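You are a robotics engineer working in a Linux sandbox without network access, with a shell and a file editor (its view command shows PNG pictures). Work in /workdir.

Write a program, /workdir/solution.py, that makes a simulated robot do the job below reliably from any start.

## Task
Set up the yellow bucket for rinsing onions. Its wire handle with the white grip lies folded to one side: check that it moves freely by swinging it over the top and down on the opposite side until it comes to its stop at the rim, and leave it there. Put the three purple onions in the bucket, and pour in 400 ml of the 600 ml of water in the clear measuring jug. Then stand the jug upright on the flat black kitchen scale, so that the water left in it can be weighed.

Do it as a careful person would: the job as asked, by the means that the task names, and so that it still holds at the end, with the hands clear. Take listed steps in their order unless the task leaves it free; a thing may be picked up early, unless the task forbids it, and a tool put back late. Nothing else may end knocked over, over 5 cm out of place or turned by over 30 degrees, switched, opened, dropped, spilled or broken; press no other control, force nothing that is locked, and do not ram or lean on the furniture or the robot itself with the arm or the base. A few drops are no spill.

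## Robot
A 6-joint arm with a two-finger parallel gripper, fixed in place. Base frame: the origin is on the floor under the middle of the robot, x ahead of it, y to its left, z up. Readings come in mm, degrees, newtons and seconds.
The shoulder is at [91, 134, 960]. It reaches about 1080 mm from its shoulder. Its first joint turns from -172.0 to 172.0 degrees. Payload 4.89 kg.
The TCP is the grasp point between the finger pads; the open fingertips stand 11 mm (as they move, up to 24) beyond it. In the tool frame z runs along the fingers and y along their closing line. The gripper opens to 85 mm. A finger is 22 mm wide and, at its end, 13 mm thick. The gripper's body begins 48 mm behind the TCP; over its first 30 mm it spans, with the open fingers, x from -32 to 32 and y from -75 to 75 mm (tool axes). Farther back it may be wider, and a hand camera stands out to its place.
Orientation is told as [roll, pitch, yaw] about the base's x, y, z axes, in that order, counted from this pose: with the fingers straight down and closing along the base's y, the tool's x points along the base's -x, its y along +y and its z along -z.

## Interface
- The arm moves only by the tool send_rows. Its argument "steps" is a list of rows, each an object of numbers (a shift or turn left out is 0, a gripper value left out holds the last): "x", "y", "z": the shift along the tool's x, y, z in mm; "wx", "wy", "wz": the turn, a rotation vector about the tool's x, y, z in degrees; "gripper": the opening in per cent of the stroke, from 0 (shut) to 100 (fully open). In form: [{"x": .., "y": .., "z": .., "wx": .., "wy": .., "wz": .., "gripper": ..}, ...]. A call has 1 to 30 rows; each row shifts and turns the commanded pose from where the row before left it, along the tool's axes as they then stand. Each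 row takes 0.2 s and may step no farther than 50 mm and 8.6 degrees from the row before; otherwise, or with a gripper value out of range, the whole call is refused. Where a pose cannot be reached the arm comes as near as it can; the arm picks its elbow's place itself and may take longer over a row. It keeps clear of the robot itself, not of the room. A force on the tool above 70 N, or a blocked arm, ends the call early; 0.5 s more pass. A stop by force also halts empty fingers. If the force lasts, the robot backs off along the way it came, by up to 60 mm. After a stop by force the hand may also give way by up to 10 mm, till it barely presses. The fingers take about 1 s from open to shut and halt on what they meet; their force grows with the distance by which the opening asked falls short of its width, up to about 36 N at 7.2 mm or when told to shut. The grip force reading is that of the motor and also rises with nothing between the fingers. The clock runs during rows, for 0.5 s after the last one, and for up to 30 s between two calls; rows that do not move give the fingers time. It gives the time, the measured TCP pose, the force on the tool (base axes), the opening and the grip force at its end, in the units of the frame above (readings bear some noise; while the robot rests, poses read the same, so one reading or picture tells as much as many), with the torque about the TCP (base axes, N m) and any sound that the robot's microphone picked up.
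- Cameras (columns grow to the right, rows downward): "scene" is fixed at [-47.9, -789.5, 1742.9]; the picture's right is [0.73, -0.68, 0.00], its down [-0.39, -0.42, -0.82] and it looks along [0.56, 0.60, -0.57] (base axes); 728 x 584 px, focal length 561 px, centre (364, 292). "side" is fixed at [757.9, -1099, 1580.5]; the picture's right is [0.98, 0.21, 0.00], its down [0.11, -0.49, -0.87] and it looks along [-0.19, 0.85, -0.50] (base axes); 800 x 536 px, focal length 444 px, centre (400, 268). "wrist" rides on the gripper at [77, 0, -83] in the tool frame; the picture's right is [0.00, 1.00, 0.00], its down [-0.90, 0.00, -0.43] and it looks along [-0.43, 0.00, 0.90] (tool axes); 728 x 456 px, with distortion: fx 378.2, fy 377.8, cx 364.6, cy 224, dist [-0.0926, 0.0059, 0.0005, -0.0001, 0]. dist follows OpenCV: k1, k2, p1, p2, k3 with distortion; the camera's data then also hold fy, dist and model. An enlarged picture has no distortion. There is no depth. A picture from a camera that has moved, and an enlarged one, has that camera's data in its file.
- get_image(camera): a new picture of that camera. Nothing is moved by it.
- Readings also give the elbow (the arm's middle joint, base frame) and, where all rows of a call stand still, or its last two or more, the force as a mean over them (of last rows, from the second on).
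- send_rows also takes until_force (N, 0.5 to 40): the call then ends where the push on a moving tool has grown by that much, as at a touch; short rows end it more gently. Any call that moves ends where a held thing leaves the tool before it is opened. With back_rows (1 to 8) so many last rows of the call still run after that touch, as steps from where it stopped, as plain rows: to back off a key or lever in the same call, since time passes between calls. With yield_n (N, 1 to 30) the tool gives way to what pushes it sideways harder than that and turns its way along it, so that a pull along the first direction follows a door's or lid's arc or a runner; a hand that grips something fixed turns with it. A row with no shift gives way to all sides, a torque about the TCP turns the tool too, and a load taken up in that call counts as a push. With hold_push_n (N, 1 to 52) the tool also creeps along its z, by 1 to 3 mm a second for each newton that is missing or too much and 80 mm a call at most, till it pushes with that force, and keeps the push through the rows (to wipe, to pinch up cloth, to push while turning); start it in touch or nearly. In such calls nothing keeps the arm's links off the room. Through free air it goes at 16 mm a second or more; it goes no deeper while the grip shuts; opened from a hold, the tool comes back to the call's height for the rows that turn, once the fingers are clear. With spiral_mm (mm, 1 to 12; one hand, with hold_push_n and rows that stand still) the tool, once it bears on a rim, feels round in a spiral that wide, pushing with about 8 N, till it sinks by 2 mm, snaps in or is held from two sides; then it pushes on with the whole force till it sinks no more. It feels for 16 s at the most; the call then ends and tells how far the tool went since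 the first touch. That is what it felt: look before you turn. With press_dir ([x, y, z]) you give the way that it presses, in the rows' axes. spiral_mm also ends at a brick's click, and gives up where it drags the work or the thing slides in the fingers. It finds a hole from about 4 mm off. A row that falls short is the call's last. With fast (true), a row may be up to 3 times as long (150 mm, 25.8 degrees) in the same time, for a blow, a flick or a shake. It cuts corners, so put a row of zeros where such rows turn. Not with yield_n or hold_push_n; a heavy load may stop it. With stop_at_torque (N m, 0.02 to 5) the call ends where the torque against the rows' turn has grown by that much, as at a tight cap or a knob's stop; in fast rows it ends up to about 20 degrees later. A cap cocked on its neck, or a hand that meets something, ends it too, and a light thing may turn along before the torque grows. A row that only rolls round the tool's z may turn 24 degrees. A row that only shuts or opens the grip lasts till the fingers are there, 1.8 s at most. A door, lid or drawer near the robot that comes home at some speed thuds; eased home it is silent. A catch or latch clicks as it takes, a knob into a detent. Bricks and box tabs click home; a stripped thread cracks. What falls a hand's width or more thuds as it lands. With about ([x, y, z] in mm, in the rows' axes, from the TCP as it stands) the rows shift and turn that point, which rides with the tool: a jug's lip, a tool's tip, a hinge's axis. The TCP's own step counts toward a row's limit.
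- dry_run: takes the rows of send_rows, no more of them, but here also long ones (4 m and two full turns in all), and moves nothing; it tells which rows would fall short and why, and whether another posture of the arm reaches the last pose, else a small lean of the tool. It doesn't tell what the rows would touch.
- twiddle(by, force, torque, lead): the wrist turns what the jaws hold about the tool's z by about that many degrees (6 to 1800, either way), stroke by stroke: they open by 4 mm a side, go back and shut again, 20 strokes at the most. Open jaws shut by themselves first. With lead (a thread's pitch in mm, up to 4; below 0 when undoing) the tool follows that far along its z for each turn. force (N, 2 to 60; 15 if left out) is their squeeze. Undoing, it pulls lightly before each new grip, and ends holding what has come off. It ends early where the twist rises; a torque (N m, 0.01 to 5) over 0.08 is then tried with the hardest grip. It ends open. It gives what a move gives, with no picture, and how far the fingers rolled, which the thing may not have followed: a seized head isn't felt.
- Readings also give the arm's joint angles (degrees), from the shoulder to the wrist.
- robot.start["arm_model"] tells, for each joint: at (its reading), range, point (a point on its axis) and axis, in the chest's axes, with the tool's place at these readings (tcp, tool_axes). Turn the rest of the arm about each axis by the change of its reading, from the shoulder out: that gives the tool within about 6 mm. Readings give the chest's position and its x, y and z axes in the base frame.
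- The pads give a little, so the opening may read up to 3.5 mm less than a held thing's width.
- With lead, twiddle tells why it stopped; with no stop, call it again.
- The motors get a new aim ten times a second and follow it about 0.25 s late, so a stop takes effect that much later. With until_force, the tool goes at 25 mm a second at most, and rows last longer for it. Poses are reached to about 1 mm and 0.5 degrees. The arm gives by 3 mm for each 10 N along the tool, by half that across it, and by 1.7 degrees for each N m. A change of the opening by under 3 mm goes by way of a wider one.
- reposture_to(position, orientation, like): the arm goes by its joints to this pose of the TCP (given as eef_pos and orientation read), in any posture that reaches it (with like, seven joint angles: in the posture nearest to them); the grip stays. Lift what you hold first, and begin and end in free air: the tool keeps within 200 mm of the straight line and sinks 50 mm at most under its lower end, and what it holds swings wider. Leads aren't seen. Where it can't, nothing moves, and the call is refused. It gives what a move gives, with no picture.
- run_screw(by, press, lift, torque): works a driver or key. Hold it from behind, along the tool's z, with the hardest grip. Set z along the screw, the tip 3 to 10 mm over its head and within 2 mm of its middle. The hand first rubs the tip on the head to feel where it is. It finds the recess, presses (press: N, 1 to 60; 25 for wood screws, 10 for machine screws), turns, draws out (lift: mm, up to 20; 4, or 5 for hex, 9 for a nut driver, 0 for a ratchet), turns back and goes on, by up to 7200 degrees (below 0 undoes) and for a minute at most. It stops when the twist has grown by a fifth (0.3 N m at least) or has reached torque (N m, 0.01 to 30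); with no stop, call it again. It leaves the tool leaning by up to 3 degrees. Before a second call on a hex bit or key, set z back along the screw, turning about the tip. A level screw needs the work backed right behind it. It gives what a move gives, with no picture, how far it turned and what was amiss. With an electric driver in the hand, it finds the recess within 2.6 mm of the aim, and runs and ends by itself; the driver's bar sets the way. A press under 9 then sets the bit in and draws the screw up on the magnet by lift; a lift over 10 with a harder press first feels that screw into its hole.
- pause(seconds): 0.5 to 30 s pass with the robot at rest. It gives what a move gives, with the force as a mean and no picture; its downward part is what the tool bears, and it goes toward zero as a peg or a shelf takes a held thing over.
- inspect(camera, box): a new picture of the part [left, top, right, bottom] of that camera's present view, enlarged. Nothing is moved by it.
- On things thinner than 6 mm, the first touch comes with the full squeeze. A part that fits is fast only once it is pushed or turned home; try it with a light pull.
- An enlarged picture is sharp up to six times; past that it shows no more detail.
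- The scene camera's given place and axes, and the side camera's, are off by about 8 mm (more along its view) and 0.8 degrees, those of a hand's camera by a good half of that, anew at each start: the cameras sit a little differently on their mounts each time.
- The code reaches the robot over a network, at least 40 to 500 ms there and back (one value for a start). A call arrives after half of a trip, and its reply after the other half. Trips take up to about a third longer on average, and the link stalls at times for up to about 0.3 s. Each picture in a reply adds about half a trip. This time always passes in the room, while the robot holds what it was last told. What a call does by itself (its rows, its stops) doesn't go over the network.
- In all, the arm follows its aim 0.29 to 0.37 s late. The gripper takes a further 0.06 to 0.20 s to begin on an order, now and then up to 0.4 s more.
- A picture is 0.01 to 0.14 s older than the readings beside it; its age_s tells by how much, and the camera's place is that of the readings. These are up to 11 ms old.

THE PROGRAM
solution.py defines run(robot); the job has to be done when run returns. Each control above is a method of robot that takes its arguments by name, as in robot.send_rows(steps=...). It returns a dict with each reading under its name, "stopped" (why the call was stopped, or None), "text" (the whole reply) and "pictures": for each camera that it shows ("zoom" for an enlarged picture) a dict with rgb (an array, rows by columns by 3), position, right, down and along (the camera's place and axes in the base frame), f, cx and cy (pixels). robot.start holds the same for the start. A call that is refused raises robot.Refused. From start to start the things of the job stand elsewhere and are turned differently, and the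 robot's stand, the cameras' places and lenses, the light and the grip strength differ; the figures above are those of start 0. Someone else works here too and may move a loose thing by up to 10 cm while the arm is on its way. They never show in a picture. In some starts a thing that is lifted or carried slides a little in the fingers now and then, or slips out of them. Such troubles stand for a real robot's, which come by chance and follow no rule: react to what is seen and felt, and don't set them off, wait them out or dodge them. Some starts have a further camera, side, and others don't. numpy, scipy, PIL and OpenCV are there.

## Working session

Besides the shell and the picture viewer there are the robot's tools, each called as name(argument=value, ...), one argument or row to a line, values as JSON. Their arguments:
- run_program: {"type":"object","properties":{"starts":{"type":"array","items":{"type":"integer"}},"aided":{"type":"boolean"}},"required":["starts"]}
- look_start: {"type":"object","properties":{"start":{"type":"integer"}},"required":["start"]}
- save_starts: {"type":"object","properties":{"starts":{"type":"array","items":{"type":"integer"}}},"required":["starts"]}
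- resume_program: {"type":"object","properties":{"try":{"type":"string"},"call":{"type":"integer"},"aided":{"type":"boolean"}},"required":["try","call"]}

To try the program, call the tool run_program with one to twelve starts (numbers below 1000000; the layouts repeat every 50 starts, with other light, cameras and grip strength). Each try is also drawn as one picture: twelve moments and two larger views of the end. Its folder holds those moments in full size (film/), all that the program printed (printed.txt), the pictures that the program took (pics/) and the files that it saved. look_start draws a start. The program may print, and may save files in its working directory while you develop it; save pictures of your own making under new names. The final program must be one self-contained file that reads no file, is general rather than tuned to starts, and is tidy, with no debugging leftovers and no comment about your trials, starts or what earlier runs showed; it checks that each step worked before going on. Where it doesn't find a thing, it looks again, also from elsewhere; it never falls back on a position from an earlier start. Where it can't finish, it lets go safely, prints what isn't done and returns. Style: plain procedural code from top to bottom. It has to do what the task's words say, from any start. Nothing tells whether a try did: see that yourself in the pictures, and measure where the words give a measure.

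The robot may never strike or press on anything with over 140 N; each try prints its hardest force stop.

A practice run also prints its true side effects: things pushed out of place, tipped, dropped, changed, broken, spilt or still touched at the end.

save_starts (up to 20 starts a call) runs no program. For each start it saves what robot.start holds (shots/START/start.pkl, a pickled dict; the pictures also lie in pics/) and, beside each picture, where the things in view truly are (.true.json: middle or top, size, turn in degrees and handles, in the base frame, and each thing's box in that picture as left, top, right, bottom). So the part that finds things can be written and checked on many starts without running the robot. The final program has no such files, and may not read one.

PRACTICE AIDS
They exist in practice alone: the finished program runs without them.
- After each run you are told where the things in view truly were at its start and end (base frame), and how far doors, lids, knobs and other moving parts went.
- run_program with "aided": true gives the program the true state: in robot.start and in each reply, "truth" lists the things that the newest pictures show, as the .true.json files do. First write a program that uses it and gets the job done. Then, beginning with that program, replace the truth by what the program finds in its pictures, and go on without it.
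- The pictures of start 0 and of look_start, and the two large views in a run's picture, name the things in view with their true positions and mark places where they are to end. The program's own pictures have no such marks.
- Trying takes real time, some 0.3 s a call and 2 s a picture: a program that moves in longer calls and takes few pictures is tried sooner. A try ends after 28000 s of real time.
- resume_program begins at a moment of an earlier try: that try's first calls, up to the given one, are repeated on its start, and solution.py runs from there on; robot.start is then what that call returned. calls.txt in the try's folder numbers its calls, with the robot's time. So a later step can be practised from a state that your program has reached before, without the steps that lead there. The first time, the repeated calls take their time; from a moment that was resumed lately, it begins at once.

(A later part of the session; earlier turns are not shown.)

```bash
cd /workdir && cat src/45_find.py src/50_steps.py src/60_steps.py
```

```text
# ---------------------------------------------------------------- going to look

def look_round(s, places):
    rise(s)
    views = []
    for x, y, z, facing, lean in places:
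        travel(s, np.array([x, y, z], float), hand_axes(facing, lean))
        views.append(look(s))
    return views


def onions_on_bench(s, views):
    """Each onion once, as seen from most nearly above, the nearest to the robot first."""
    sightings = [(flat_distance(onion, view['place']), onion) for view in views for onion in see_onions(s, view)]
    onions = []
    for _, onion in sorted(sightings, key=lambda sighting: sighting[0]):
        if all(flat_distance(onion, other) > 45 for other in onions):
            onions.append(onion)
    return sorted(onions, key=lambda onion: flat_distance(onion, BASE))


def survey(s):
    """Calibrate the camera on the bench and find the things of the job."""
    views, missing = [], ['the bench']
    for places in ROUNDS:
        views += look_round(s, places)
        if not calibrate(s, views):
            continue
        views = [mounted(view['raw'], s['mount']) for view in views]
        (bucket, spout), (s['pan'], s['display']) = see_bucket(s, views), see_scale(s, views)
        jug, s['onions'] = see_jug(s, views), onions_on_bench(s, views)
        found = {'the bucket': bucket, 'the jug': jug, 'the scale': s['pan'], 'the onions': s['onions'] or None}
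        missing = [name for name, place in found.items() if place is None]
        if not missing and len(s['onions']) >= ONIONS:
            break
    if missing:
        raise Unfinished(' and '.join(missing) + ' could not be found')
    s['bucket'], s['jug'] = {'foot': bucket, 'spout': spout}, {'foot': jug, 'facing': None}
    s['clutter'] = see_clutter(s, views)


def find_bucket(s, with_spout=False):
    """Measure the bucket afresh; its spout takes at least two views that agree."""
    rise(s)
    bucket, views = s['bucket'], []
    for turn in (0, 70, -70, 140, -140, 0):
        go_to_view(s, bucket['foot'] + HINGE_HEIGHT * UP, bearing(bucket['foot'] - BASE) + turn, 20, 360)
        view = look(s)
        foot, _ = see_bucket(s, [view])
        if foot is None:
            continue
        views = views + [view] if flat_distance(foot, bucket['foot']) < 8 else [view]
        bucket['foot'] = foot
        if not with_spout:
            return
        foot, spout = see_bucket(s, views) if len(views) > 1 else (None, None)
        if spout is not None:
            bucket.update(foot=foot, spout=spout)
            return
    raise Unfinished('the bucket could not be found again')


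def bucket_in_place(s, view, leeway):
    """Whether a view shows the bucket near where it was; if so, its place is noted."""
    foot = fit_bucket(s, outline_rays(s, [view]), s['bucket']['foot'], s['bucket']['spout'])
    if foot is None or flat_distance(foot, s['bucket']['foot']) > leeway:
        return False
    s['bucket']['foot'] = foot
    return True


def find_grip(s, likely):
    """On which side the handle lies, as a turn from the spout (0 or 180); None if that is not clear.

    The rim may hide the far side from the hand. The handle lies there if it is neither seen on the
    near side nor standing up.
    """
    bucket, bare = s['bucket'], []
    for turn in (likely, 180 - likely):
        side = bucket['spout'] + turn
        if not go_to_view(s, grip_middle(bucket, side), side + 180, 30, 230, 90):
            continue
        view = look(s)
        if not bucket_in_place(s, view, 12):
            return None
        if see_grip(s, view, side):
            return turn
        if see_bare_wall(s, view, side):
            bare.append(turn)
    if len(bare) == 1 and go_to_view(s, bucket['foot'] + HINGE_HEIGHT * UP, bearing(bucket['foot'] - BASE), 10, 360, 180):
        if see_free_mouth(s, look(s)):
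            return 180 - bare[0]
    return None


def find_onions(s):
    """Search the bench again for onions. False if there are none."""
    for places in ROUNDS:
        s['onions'] = onions_on_bench(s, look_round(s, places))
        if s['onions']:
            return True
    return False


def onion_in_place(s):
    """Look from where the hand is whether the first onion lies where it did; its place is noted anew."""
    (before, *others), view = s['onions'], look(s)
    onion = see_onion_at(s, view, before)
    if onion is not None:
        s['onions'][0] = onion
        return True
    seen = [place for place in see_onions(s, view) if all(flat_distance(place, other) > 35 for other in others)]
    s['onions'] = sorted(seen, key=lambda place: flat_distance(place, before))[:1] + others
    return False


def count_onions_in_bucket(s):
    count = 0
    for turn in (0, 120):
        go_to_view(s, s['bucket']['foot'] + ONION_RADIUS * UP, hand_facing(s) + turn, 0, 440, 180)
        view = look(s)
        foot, _ = see_bucket(s, [view])
        if foot is not None:
            s['bucket']['foot'] = foot
            count = max(count, len(see_onions_in_bucket(s, view)))
        if count >= ONIONS:
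            break
    return count


def find_jug(s):
    """Measure the jug afresh, and the bearing of its handle from at least three views that agree."""
    rise(s)
    jug, scores = s['jug'], []
    jug['facing'] = None
    for turn, slant in 2 * ((150, 0), (90, 15), (0, 10), (-90, 15), (-150, 0)):
        go_to_view(s, jug['foot'] + JUG_WATER_HEIGHT * UP, bearing(jug['foot'] - BASE) + turn, slant, 320)
        view = look(s)
        foot = see_jug(s, [view])
        if foot is None:
            foot, view = see_jug(s, look_round(s, ROUNDS[len(scores) % 2])), None
        if foot is None:
            continue
        if flat_distance(foot, jug['foot']) > 6:
            scores = []
        jug['foot'] = foot
        if view is not None:
            scores.append(handle_scores(s, view, foot))
        if len(scores) >= 3:
            jug['facing'] = best_bearing(np.mean(scores, axis=0))
            if jug['facing'] is not None:
                return
    raise Unfinished("the jug's handle could not be made out")


def jug_in_place(s):
    """Look from where the hand is whether the jug still stands where it was measured."""
    foot = see_jug(s, [look(s)], s['jug']['foot'], (100, 100), least=0.008)
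    return foot is not None and flat_distance(foot, s['jug']['foot']) < 5


# ---------------------------------------------------------------- the bucket's handle

def handle_pose(bucket, style, angle, reach, opening, lean):
    """The pose and opening that bring the lower finger's tip to a point of SWING.

    The fingers straddle the wire style['spot'] degrees round its bow from the grip, where the
    bucket's spout is not in the way, and the hand may sway along the wire to stay within reach.
    """
    side, hinge = heading(bucket['facing']), heading(bucket['facing'] + 90)
    a, spot, slope = np.radians([angle, style['spot'], angle - lean])
    outwards = np.cos(spot) * (np.sin(a) * side + np.cos(a) * UP) + np.sin(spot) * hinge
    falling = np.cos(a) * side - np.sin(a) * UP
    along = np.sin(slope) * falling - np.cos(slope) * outwards
    closing = style['roll'] * (np.cos(slope) * falling + np.sin(slope) * outwards)
    axes = np.stack([np.cross(closing, along), closing, along], 1) @ about_y(style['sway'])
    tip = [-11.0 * np.sign(style['sway']), style['roll'] * opening / 2 * np.clip(angle / 12, -1, 1),
           24.0 - 13.0 * (opening / OPEN) ** 3]
    return bucket['foot'] + HINGE_HEIGHT * UP + reach * outwards - axes @ tip, axes, opening


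def swing_pose(bucket, style, station):
    """The pose at a row of SWING, or between two, with the leans that the arm can reach."""
    columns = (*SWING.T[:3], style['leans'])
    return handle_pose(bucket, style, *(np.interp(station, range(len(SWING)), c) for c in columns))


def reachable_leans(bucket, style):
    """For each row of SWING, the nearest lean that the arm can reach; None if one has none."""
    leans = []
    for station, (angle, reach, opening, wish) in enumerate(SWING):
        leeway = 16 if UNDER <= station <= LIFTED else 44
        for change in sorted(range(-leeway, leeway + 1, 4), key=abs):
            if inverse(*handle_pose(bucket, style, angle, reach + 4, opening, wish + change)[:2]) is not None:
                leans.append(wish + change)
                break
        else:
            return None
    return np.array(leans)


def plan_swing(s, tried):
    """Where to take the wire and how to hold the hand, unlike the ways that were tried at this place.

    A finger that leans too little, or is too near the hinge, pushes the light bucket away.
    """
    bucket, styles = s['bucket'], []
    for spot, side, roll, sway in itertools.product((30, 38, 46, 54), (1, -1), (1, -1), range(-48, 49, 12)):
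        style = {'spot': side * spot, 'roll': roll, 'sway': sway, 'leans': None}
        style['leans'] = reachable_leans(bucket, style)
        if style['leans'] is not None:
            miss = np.abs(style['leans'] - SWING[:, 3])
            cost = spot ** 3 / 3500 + miss[UNDER:OVER].mean() + miss.mean() + 0.15 * abs(sway)
            cost += 8 * sum(flat_distance(foot, bucket['foot']) < 10 and side * other['spot'] > 0 and roll == other['roll']
                            for foot, other in tried)
            styles.append((cost, style))
    for _, style in sorted(styles, key=lambda entry: entry[0]):
        poses = [swing_pose(bucket, style, station) for station in np.arange(0, CLEAR + 0.1, 0.5)]
        path = joint_path(poses)
        if path is not None and min(clearance(s, q, pose[2], pads=False) for q, pose in zip(path, poses)) > 3:
            return style
    raise Unfinished("the bucket's handle is out of reach")


def swing_along(s, style, first, last, step, **options):
    """Go from one row of SWING to another. False if cut short."""
    def pose_at(share):
        return swing_pose(s['bucket'], style, first + share * (last - first))
    return (move(s, *pose_at(0)[:2], step=step, **options)
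            and follow(s, paced(pose_at, step, 4.0), **options))


def carry_handle_over(s, tried):
    """Lift the wire on a finger, carry it over the top and lower it to its stop. False if cut short."""
    style = plan_swing(s, tried)
    tried.append((s['bucket']['foot'], style))
    if not (travel(s, *swing_pose(s['bucket'], style, 0)[:2]) and bucket_in_place(s, look(s), 6)
            and swing_along(s, style, 0, BESIDE, 10, until_force=4) and bucket_in_place(s, look(s), 6)):
        return False
    if not (swing_along(s, style, BESIDE, UNDER, 4) and swing_along(s, style, UNDER, LIFTED, 5)
            and swing_along(s, style, LIFTED, OVER, 8) and bucket_in_place(s, look(s), 25)):
        set_fingers(s, OPEN)
        position, axes = measured_pose(s)
        move(s, position - 50 * axes[:, 2], step=10)
        return False
    leans = reachable_leans(s['bucket'], style)
    if leans is not None:
        style['leans'][OVER + 1:] = leans[OVER + 1:]
    if swing_along(s, style, OVER, DOWN, 6, until_force=4):
        return swing_along(s, style, DOWN, CLEAR, 8)
    position = measured_pose(s)[0]
    move(s, position + 18 * heading(bearing(position - s['bucket']['foot'])), step=6)
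    return False


def swing_handle(s):
    """Swing the handle from the side where it lies to the other, and see that it lies there."""
    bucket, folded, tried, measured = s['bucket'], None, [], s['bucket']['spout'] is not None
    for _ in range(6):
        if not measured:
            find_bucket(s, with_spout=True)
        lies = find_grip(s, 0 if folded is None else 180 - folded)
        folded = lies if folded is None else folded
        if lies is not None and lies != folded:
            return
        if lies is None and (measured or folded is None):
            measured = False
            continue
        bucket['facing'] = bucket['spout'] + folded
        measured = carry_handle_over(s, tried)
    raise Unfinished("the handle is not seen to lie on the opposite side")


# ---------------------------------------------------------------- the onions

def plan_onion_grasp(s, onion, blocked):
    """The hand's axes that leave most room around an onion, unlike those that were blocked."""
    roll, best = measured_joints(s)[5], None
    for lean, facing in itertools.product((0, 12, -12, 24, -24, 36), range(-180, 180, 15)):
        axes = hand_axes(facing, lean)
        path = joint_path([(onion - back * axes[:, 2], axes) for back in (0, 40, 85, 130)])
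        if path is None or clearance(s, path[-1]) < 5:
            continue
        gap = min(clearance(s, q, ignore=onion) for q in path)
        score = min(gap, 15) + 0.3 * min(gap, 40) - 0.3 * abs(lean) - abs(path[0, 5] - roll) / 50
        score -= 20 * sum(abs(axes[:, 1] @ other[:, 1]) > 0.85 for other in blocked)
        if best is None or score > best[0]:
            best = (score, axes)
    if best is None:
        raise Unfinished('an onion is out of reach')
    return best[1]


def holds_onion(s):
    return 40 < finger_gap(s) < 78


def take_onion(s, blocked):
    """Close in on the first onion, looking again at each stage, and lift it. False if that failed."""
    onion = s['onions'][0]
    axes = plan_onion_grasp(s, onion, blocked)
    if not travel(s, onion - 130 * axes[:, 2], axes):
        return False
    for back in (55, 3, None):
        if not onion_in_place(s):
            return False
        onion = s['onions'][0]
        if back and not move(s, onion - back * axes[:, 2], step=20, until_force=5):
            blocked.append(axes)
            return False
    s['taken_at'] = measured_pose(s)
    set_fingers(s, 0)
    if not holds_onion(s):
        blocked.append(axes)
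        return False
    s['held'], s['onions'] = np.array([[0, 0, 3, ONION_RADIUS + 3]]), s['onions'][1:]
    return move(s, onion - 130 * axes[:, 2], step=20) and holds_onion(s)


def plan_release(s):
    """The lowest pose in the bucket to let an onion go."""
    foot, roll, best = s['bucket']['foot'], measured_joints(s)[5], None
    for lean, facing, shift in itertools.product((0, 10, -10), range(-180, 180, 20), (15, 35)):
        axes, lowest = hand_axes(facing, lean), None
        for height in (320, 260, 200, *range(150, 50, -15)):
            place = foot + shift * heading(facing) + height * UP
            q = inverse(place, axes)
            if q is None or clearance(s, q) < 12:
                break
            lowest = (height + abs(q[5] - roll) / 20 + 0.3 * abs(lean), place, axes)
        if lowest and (best is None or lowest[0] < best[0]):
            best = lowest
    if best is None or best[1][2] > foot[2] + 200:
        raise Unfinished('the hand cannot reach down into the bucket')
    return best[1:]


def lay_onion_in_bucket(s):
    """Carry the held onion down into the bucket and let it go. False if it slipped on the way."""
    for attempt in range(4):
        if attempt:
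            find_bucket(s)
        place, axes = plan_release(s)
        above = np.append(place[:2], s['bench'] + 320)
        if travel(s, above, axes) and bucket_in_place(s, look(s), 8):
            move(s, place, step=20, until_force=3)
            if measured_pose(s)[0][2] < place[2] + 45:
                set_fingers(s, OPEN)
                s['held'] = None
                move(s, above)
                return True
        set_fingers(s, 0)
        if not holds_onion(s):
            return False
    raise Unfinished('the hand does not get into the bucket')


def load_onions(s):
    """Put the onions in the bucket one by one, and count them there."""
    laid, blocked = 0, []
    for _ in range(12):
        if laid >= ONIONS or not s['onions']:
            count = count_onions_in_bucket(s)
            if count >= ONIONS:
                return
            if not find_onions(s):
                if laid >= ONIONS:
                    return
                raise Unfinished(f'only {count} onions are in the bucket, and no more are to be seen')
            laid = count
        if take_onion(s, blocked) and lay_onion_in_bucket(s):
            laid, blocked = laid + 1, []
        else:
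            s['held'] = None
            set_fingers(s, OPEN)
            rise(s, 200)
    raise Unfinished('an onion could not be taken')
```

```bash
cd /workdir && cat src/70_jug.py src/90_run.py dev/logwrap.py dev/odd.sh dev/ends.py
```

```text
# ---------------------------------------------------------------- the jug

def jug_hand_axes(spout, tilt, hold):
    """The hand on the jug's handle, the spout towards a bearing and tipped down by `tilt`.

    A hold tells on which side the camera is (roll), how far the hand leans to the side, from what
    height it comes down (hover), and how high on the jug the fingers are.
    """
    return about_z(spout) @ about_y(tilt - JUG_TAPER) @ hand_axes(hold['roll'], hold['lean'])


def standing_pose(foot, spout, hold):
    """The hand on the handle of the upright jug whose foot is at a place."""
    return foot - HOLD_OUT * heading(spout) + hold['height'] * UP, jug_hand_axes(spout, 0, hold)


def pouring_pose(plan, tilt):
    """The hand with the jug's lip over the plan's aim and all of the jug just above the bucket's rim.

    Up to ENTRY_TILT, before water runs, the jug comes in from nearer to the robot.
    """
    turn = about_z(plan['spout']) @ about_y(tilt)
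    drop = (turn @ [JUG_LIP - JUG_FOOT, 0, JUG_HEIGHT])[2]
    lip = plan['aim'] + max(0, 1 - tilt / ENTRY_TILT) * plan['pull'] + (BUCKET_HEIGHT + 25 + max(drop, 10)) * UP
    position = lip + turn @ [-JUG_LIP - HOLD_OUT, 0, plan['hold']['height'] - JUG_HEIGHT]
    return position, jug_hand_axes(plan['spout'], tilt, plan['hold'])


def jug_balls(hold):
    """Balls in the tool frame that stand for the held jug."""
    balls = [(*(out * heading(angle) + height * UP), 20)
             for angle in range(0, 360, 45) for out, height in ((34, 18), (38, 72), (42, 128))]
    balls = np.array(balls + [(JUG_LIP - 15, 0, JUG_HEIGHT - 12, 16), (-JUG_BAR, 0, 40, 16)])
    position, axes = standing_pose(np.zeros(3), 0, hold)
    return np.column_stack([(balls[:, :3] - position) @ axes, balls[:, 3]])


def plan_pour(s, hold):
    """Where to hold the lip, and with the spout at which bearing, so that the arm can tip the jug; or None."""
    foot, roll, best = s['bucket']['foot'], measured_joints(s)[5], (np.inf, None)
    inwards = -heading(bearing(foot - BASE))
    for short, spout, pull in itertools.product((0, 30, 60), range(-180, 180, 10), range(0, 241, 40)):
        plan = {'aim': foot + short * inwards - 10 * heading(spout), 'pull': pull * inwards, 'spout': spout, 'hold': hold}
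        path = joint_path(pouring_pose(plan, tilt) for tilt in range(0, LAST_TILT + 1, 6))
        if path is None:
            continue
        cost = np.abs(path[:, 4] - 90).max() + abs(path[0, 5] - roll) / 8 + pull / 10 + short
        cost += 3 * max(0, 25 - path[:, 2].min())
        if cost < best[0] and min(clearance(s, q, HOLD_WIDTH, ignore=s['jug']) for q in path) > 5:
            best = (cost, plan)
    return best[1]


def plan_standing(s, foot, hold):
    """The pose that stands the jug at a place with the hand on the robot's side of it, or None."""
    for turn in sorted(range(-135, 136, 15), key=abs):
        position, axes = standing_pose(foot, bearing(foot - BASE) + turn, hold)
        path = joint_path([(position + height * UP, axes) for height in (0, 60, 120)])
        if path is not None and np.abs(path[:, 5]).max() < 150:
            return position, axes
    return None


def plan_hold(s):
    """How to take the jug's handle so that the hand has room, and can pour and reach the scale."""
    jug = s['jug']
    for hover, lean, roll in itertools.product((120, 70), (0, 8, -8, 16, -16), (90, -90)):
        hold = {'lean': lean, 'roll': roll, 'hover': hover, 'height': HOLD_HEIGHT}
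        position, axes = standing_pose(jug['foot'], jug['facing'] + 180, hold)
        path = joint_path([(position + height * UP, axes) for height in (0, 60, hover)])
        if (path is not None and min(clearance(s, q, ignore=jug) for q in path) > 8
                and plan_standing(s, s['pan'], hold) and plan_pour(s, hold)):
            return hold
    raise Unfinished("the jug's handle is out of reach")


def load(s, seconds):
    """What the hand bears, in grams or millilitres."""
    return -rest(s, seconds)[2] * ML_PER_NEWTON


def holds_jug(s):
    """Whether the fingers still span the handle; it is noted how far the jug has slid in them."""
    hold = s['hold']
    if abs(finger_gap(s) - HOLD_WIDTH) > 5:
        return False
    hold['height'] = HOLD_HEIGHT + np.clip(SLIDE_PER_GAP * (hold['gap'] - finger_gap(s)), 0, 35)
    s['held'] = jug_balls(hold)
    return True


def lower(s, position):
    """Lower the held thing till it stands, the hand being about at a position. False if it met nothing."""
    if move(s, position - 25 * UP, step=8, until_force=3):
        return False
    return move(s, measured_pose(s)[0] - 3 * UP, step=3)


def release(s):
    set_fingers(s, OPEN)
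    s['held'] = None
    move(s, measured_pose(s)[0] + 110 * UP, step=20)


def take_jug(s):
    """Take the jug by its handle from above, lift it and feel that it hangs in the hand."""
    for _ in range(6):
        find_jug(s)
        s['hold'] = plan_hold(s)
        position, axes = s['taken_at'] = standing_pose(s['jug']['foot'], s['jug']['facing'] + 180, s['hold'])
        if not (travel(s, position + s['hold']['hover'] * UP, axes) and jug_in_place(s)
                and move(s, position + 65 * UP, step=20, until_force=3) and jug_in_place(s)
                and move(s, position, step=20, until_force=3)):
            continue
        set_fingers(s, 0)
        s['hold']['gap'] = finger_gap(s)
        if (holds_jug(s) and move(s, position + 25 * UP, step=5) and load(s, 2) > 650
                and rise(s, 300) and holds_jug(s) and s['hold']['height'] < HOLD_HEIGHT + 12):
            s['jug'] = None
            return
        if holds_jug(s):
            lower(s, position)
        release(s)
    raise Unfinished('the jug could not be taken')


def carry_jug(s, position, axes):
    if not (travel(s, position, axes, step=25, turn=4) and holds_jug(s)):
        raise Unfinished('the jug slipped or was stopped on its way')


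def sight_past_jug(s, see, position, axes):
    """What `see` finds as the hand turns at a pose. The held jug hides a part of each view."""
    views, found = [], (None, None)
    for turn in (0, 60, 120, -60, -120):
        q = inverse(position, about_z(turn) @ axes)
        if found[0] is None and q is not None and clearance(s, q, HOLD_WIDTH) > 5:
            carry_jug(s, position, about_z(turn) @ axes)
            views.append(look(s))
            found = see(s, views)
    return found


def bring_jug_to_bucket(s):
    """Hold the upright jug ready by the bucket, seen to be in its place; gives the pour's plan."""
    for _ in range(6):
        plan, height = plan_pour(s, s['hold']), s['hold']['height']
        if plan is None:
            raise Unfinished('the arm cannot tip the jug over the bucket')
        foot, _ = sight_past_jug(s, see_bucket, *pouring_pose(plan, 0))
        if foot is None:
            raise Unfinished('the bucket could not be found again')
        if flat_distance(foot, s['bucket']['foot']) < 15:
            carry_jug(s, *pouring_pose(plan, 0))
            if s['hold']['height'] < height + 5:
                return plan
        s['bucket']['foot'] = foot
    raise Unfinished('the bucket does not stay in its place')


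def tip_jug(s, plan, last, turn):
    """Tip the jug on or back to a tilt, a few rows at a time. False if cut short."""
    jug_axes = measured_pose(s)[1] @ jug_hand_axes(plan['spout'], 0, plan['hold']).T
    first = np.degrees(np.arctan2(jug_axes[:, 2] @ heading(plan['spout']), jug_axes[2, 2]))
    tilts = [first, ENTRY_TILT, last] if (first - ENTRY_TILT) * (last - ENTRY_TILT) < -50 else [first, last]
    for start, end in zip(tilts, tilts[1:]):
        poses = paced(lambda share: pouring_pose(plan, start + share * (end - start)), 15, turn)
        count = len(poses) if max(start, end) <= ENTRY_TILT else 8
        if not all(follow(s, poses[row:row + count]) for row in range(0, len(poses), count)):
            return False
    return True


def pour(s):
    """Pour in ever smaller helpings, and weigh the jug after each, till the hand bears POUR_ML less."""
    plan = bring_jug_to_bucket(s)
    full, tilt, poured = load(s, 20), FIRST_TILT, 0.0
    try:
        for _ in range(9):
            if not tip_jug(s, plan, tilt, 1.5):
                break
            for _ in range(3):
                rest(s, 1)
            tip_jug(s, plan, tilt - 12, 2.5)
            rest(s, 1)
            poured = full - load(s, 8 if tilt == FIRST_TILT else 20)
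            if poured > POUR_ML - 9 or not holds_jug(s):
                break
            tilt = min(tilt + min((POUR_ML - poured) / ML_PER_DEGREE - 0.2, 7), LAST_TILT)
    finally:
        tip_jug(s, plan, 0, 3)
    if not holds_jug(s):
        raise Unfinished('the jug slipped out of the hand')
    if poured < POUR_ML - 25:
        raise Unfinished(f'only {poured:.0f} ml were poured')
    return poured


def bring_jug_to_scale(s):
    """Hold the jug above the pan, seen to be in its place; gives the hand's goal."""
    for _ in range(4):
        pose = plan_standing(s, s['pan'], s['hold'])
        if pose is None:
            raise Unfinished('the scale is out of reach')
        position, axes = pose
        carry_jug(s, position + 120 * UP, axes)
        if see_scale_in_place(s, look(s)):
            return position
        pan, display = sight_past_jug(s, see_scale, position + 120 * UP, axes)
        if pan is None:
            raise Unfinished('the scale could not be found again')
        if display @ s['display'] < 0:
            pan, display = pan + 2 * PAN_OFFSET * display, -display
        if flat_distance(pan, s['pan']) < 12:
            carry_jug(s, position + 120 * UP, axes)
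            return position
        s['pan'], s['display'] = pan, display
    raise Unfinished('the scale does not stay in its place')


def stand_jug_on_scale(s):
    """Lower the jug till the pan bears it, let go, and see from above that it stands there."""
    position = bring_jug_to_scale(s)
    if not (move(s, position + 70 * UP, step=20) and lower(s, position)):
        raise Unfinished("the jug did not meet the scale's pan")
    release(s)
    s['jug'] = {'foot': s['pan'], 'facing': None}
    for turn in (0, 90, 90):
        go_to_view(s, s['pan'] + 80 * UP, hand_facing(s) + turn, 0, 320, 180)
        if see_jug_on_pan(s, look(s)):
            return
    raise Unfinished('the jug is not seen to stand on the pan')


# ---------------------------------------------------------------- the job

def let_go(s):
    """Put what the hand holds back where it was taken, and lift the open hand clear."""
    rest(s, 0.5)
    if s['held'] is not None and finger_gap(s) > 20:
        position, axes = s['taken_at']
        rise(s)
        if not (travel(s, position + 60 * UP, axes, step=25, turn=4) and lower(s, position)) and finger_gap(s) > 20:
            raise Unfinished('what it holds would fall')
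    set_fingers(s, OPEN)
    rise(s)


def run(robot):
    s = {'robot': robot, 'reading': robot.start, 'mount': np.zeros(6), 'bench': BASE[2] - 60,
         'bucket': None, 'jug': None, 'onions': [], 'clutter': None, 'held': None}
    undone = ['swing the handle over', 'put the onions in the bucket', 'pour the water', 'stand the jug on the scale']
    try:
        survey(s)
        swing_handle(s)
        undone.pop(0)
        load_onions(s)
        undone.pop(0)
        take_jug(s)
        poured = pour(s)
        undone.pop(0)
        stand_jug_on_scale(s)
        print(f'The job is done; {poured:.0f} ml were poured.')
    except (Unfinished, robot.Refused) as trouble:
        print(f"Not done: {', '.join(undone)}. Why: {trouble}.")
        try:
            let_go(s)
        except (Unfinished, robot.Refused) as trouble:
            print(f'The hand could not let go. Why: {trouble}.')


import pickle, traceback, time as _time, inspect as _inspect
_run = run
_notes = []
_W = [None]
def _fmt(v):
    if isinstance(v, np.ndarray): return str(np.round(v, 1).tolist()) if v.size < 7 else 'arr'
    if isinstance(v, (float, np.floating)): return '%.1f' % v
    if isinstance(v, (list, tuple)): return '[' + ','.join(_fmt(x) for x in v[:6]) + ']'
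    if isinstance(v, dict): return 'view' if 'rgb' in v else '{' + ','.join(f'{k}:{_fmt(x)}' for k, x in v.items() if k != 'leans') + '}'
    return 'fn' if callable(v) else str(v)
def _trace(name):
    f = globals()[name]
    def g(*a, **k):
        t = _time.process_time(); r = f(*a, **k); w = _W[0]
        _notes.append(f"{len(w.log)-1:4d} t={w.log[-1][2].get('t', 0):6.1f} {name} -> {_fmt(r)}  ({_time.process_time()-t:.1f}s)")
        if name == 'survey': pickle.dump({k: a[0][k] for k in ('wood', 'mount', 'bench')}, open('cal.pkl', 'wb'))
        return r
    globals()[name] = g
for _n in [n for n, f in list(globals().items()) if _inspect.isfunction(f) and (n.startswith(('see_', 'sight_', 'find_', 'take_', 'count_', 'lay_', 'carry_', 'plan_swing', 'plan_hold', 'plan_pour', 'plan_release', 'measure_')) or n in ('survey', 'calibrate', 'fit_bucket', 'bucket_in_place', 'jug_in_place', 'grip_lies_at', 'best_bearing', 'load', 'set_down', 'onion_in_place', 'lower', 'bring_jug_to_bucket'))]: _trace(_n)
class _Log:
    def __init__(self, robot): self._r = robot; self.start = robot.start; self.Refused = robot.Refused; self.log = [('start', {}, {k: v for k, v in robot.start.items() if k != 'pictures'})]
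    def __getattr__(self, name):
        f = getattr(self._r, name)
        def call(**kw):
            t0 = _time.time()
            try: r = f(**kw)
            finally:
                if _time.time() - t0 > 25: _notes.append(f"{len(self.log):4d} SLOW {name} {kw.get('seconds') or len(kw.get('steps', []))} {_time.time() - t0:.0f}s")
            self.log.append((name, kw, {'wall': _time.time() - t0, **{k: v for k, v in r.items() if k != 'pictures'}}))
            if r.get('stopped'): _notes.append(f"{len(self.log)-1:4d} STOP {r['stopped']} at {r.get('eef_pos')} gap {r.get('gripper_width')}")
            return r
        return call
def run(robot):
    w = _W[0] = _Log(robot)
    try: _run(w)
    finally:
        pickle.dump(w.log, open('log.pkl', 'wb')); open('notes.txt', 'w').write('\n'.join(_notes) + '\n')
for d in /workdir/runs/$(printf %03d $1)_*; do echo "== ${d#*start} loads $(grep ' load ' $d/notes.txt | sed 's/.*-> //; s/\..*//' | tr '\n' ' ') maxwall $(grep SLOW $d/notes.txt | awk '{print $NF}' | sort -n | tail -1) last $(grep STOP $d/notes.txt | tail -1 | sed 's/.* at //')"; grep -E "\-> (False|None|\[None)|count_on" $d/notes.txt | grep -vE "survey|find_bucket|find_jug|take_jug|carry_jug|bucket -> 3" | sed 's/t= *[0-9.]* //; s/  (.*s)$//; s/^ *//' | tr '\n' ';'; echo; done
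import sys,glob; sys.path.insert(0,'/workdir'); sys.path.insert(0,'/workdir/dev')
import cv2,numpy as np
ims=[]
for d in sorted(glob.glob('/workdir/runs/%03d_*'%int(sys.argv[1]))):
    im=cv2.imread(sorted(glob.glob(d+'/pics/*wrist.png'))[-1])[0:330,130:600].copy()
    cv2.putText(im,d.split('start')[1],(5,25),0,0.9,(0,0,255),2); ims.append(im)
while len(ims)%4: ims.append(ims[0]*0)
cv2.imwrite('/workdir/m.png',np.vstack([np.hstack(ims[i:i+4]) for i in range(0,len(ims),4)]))
```

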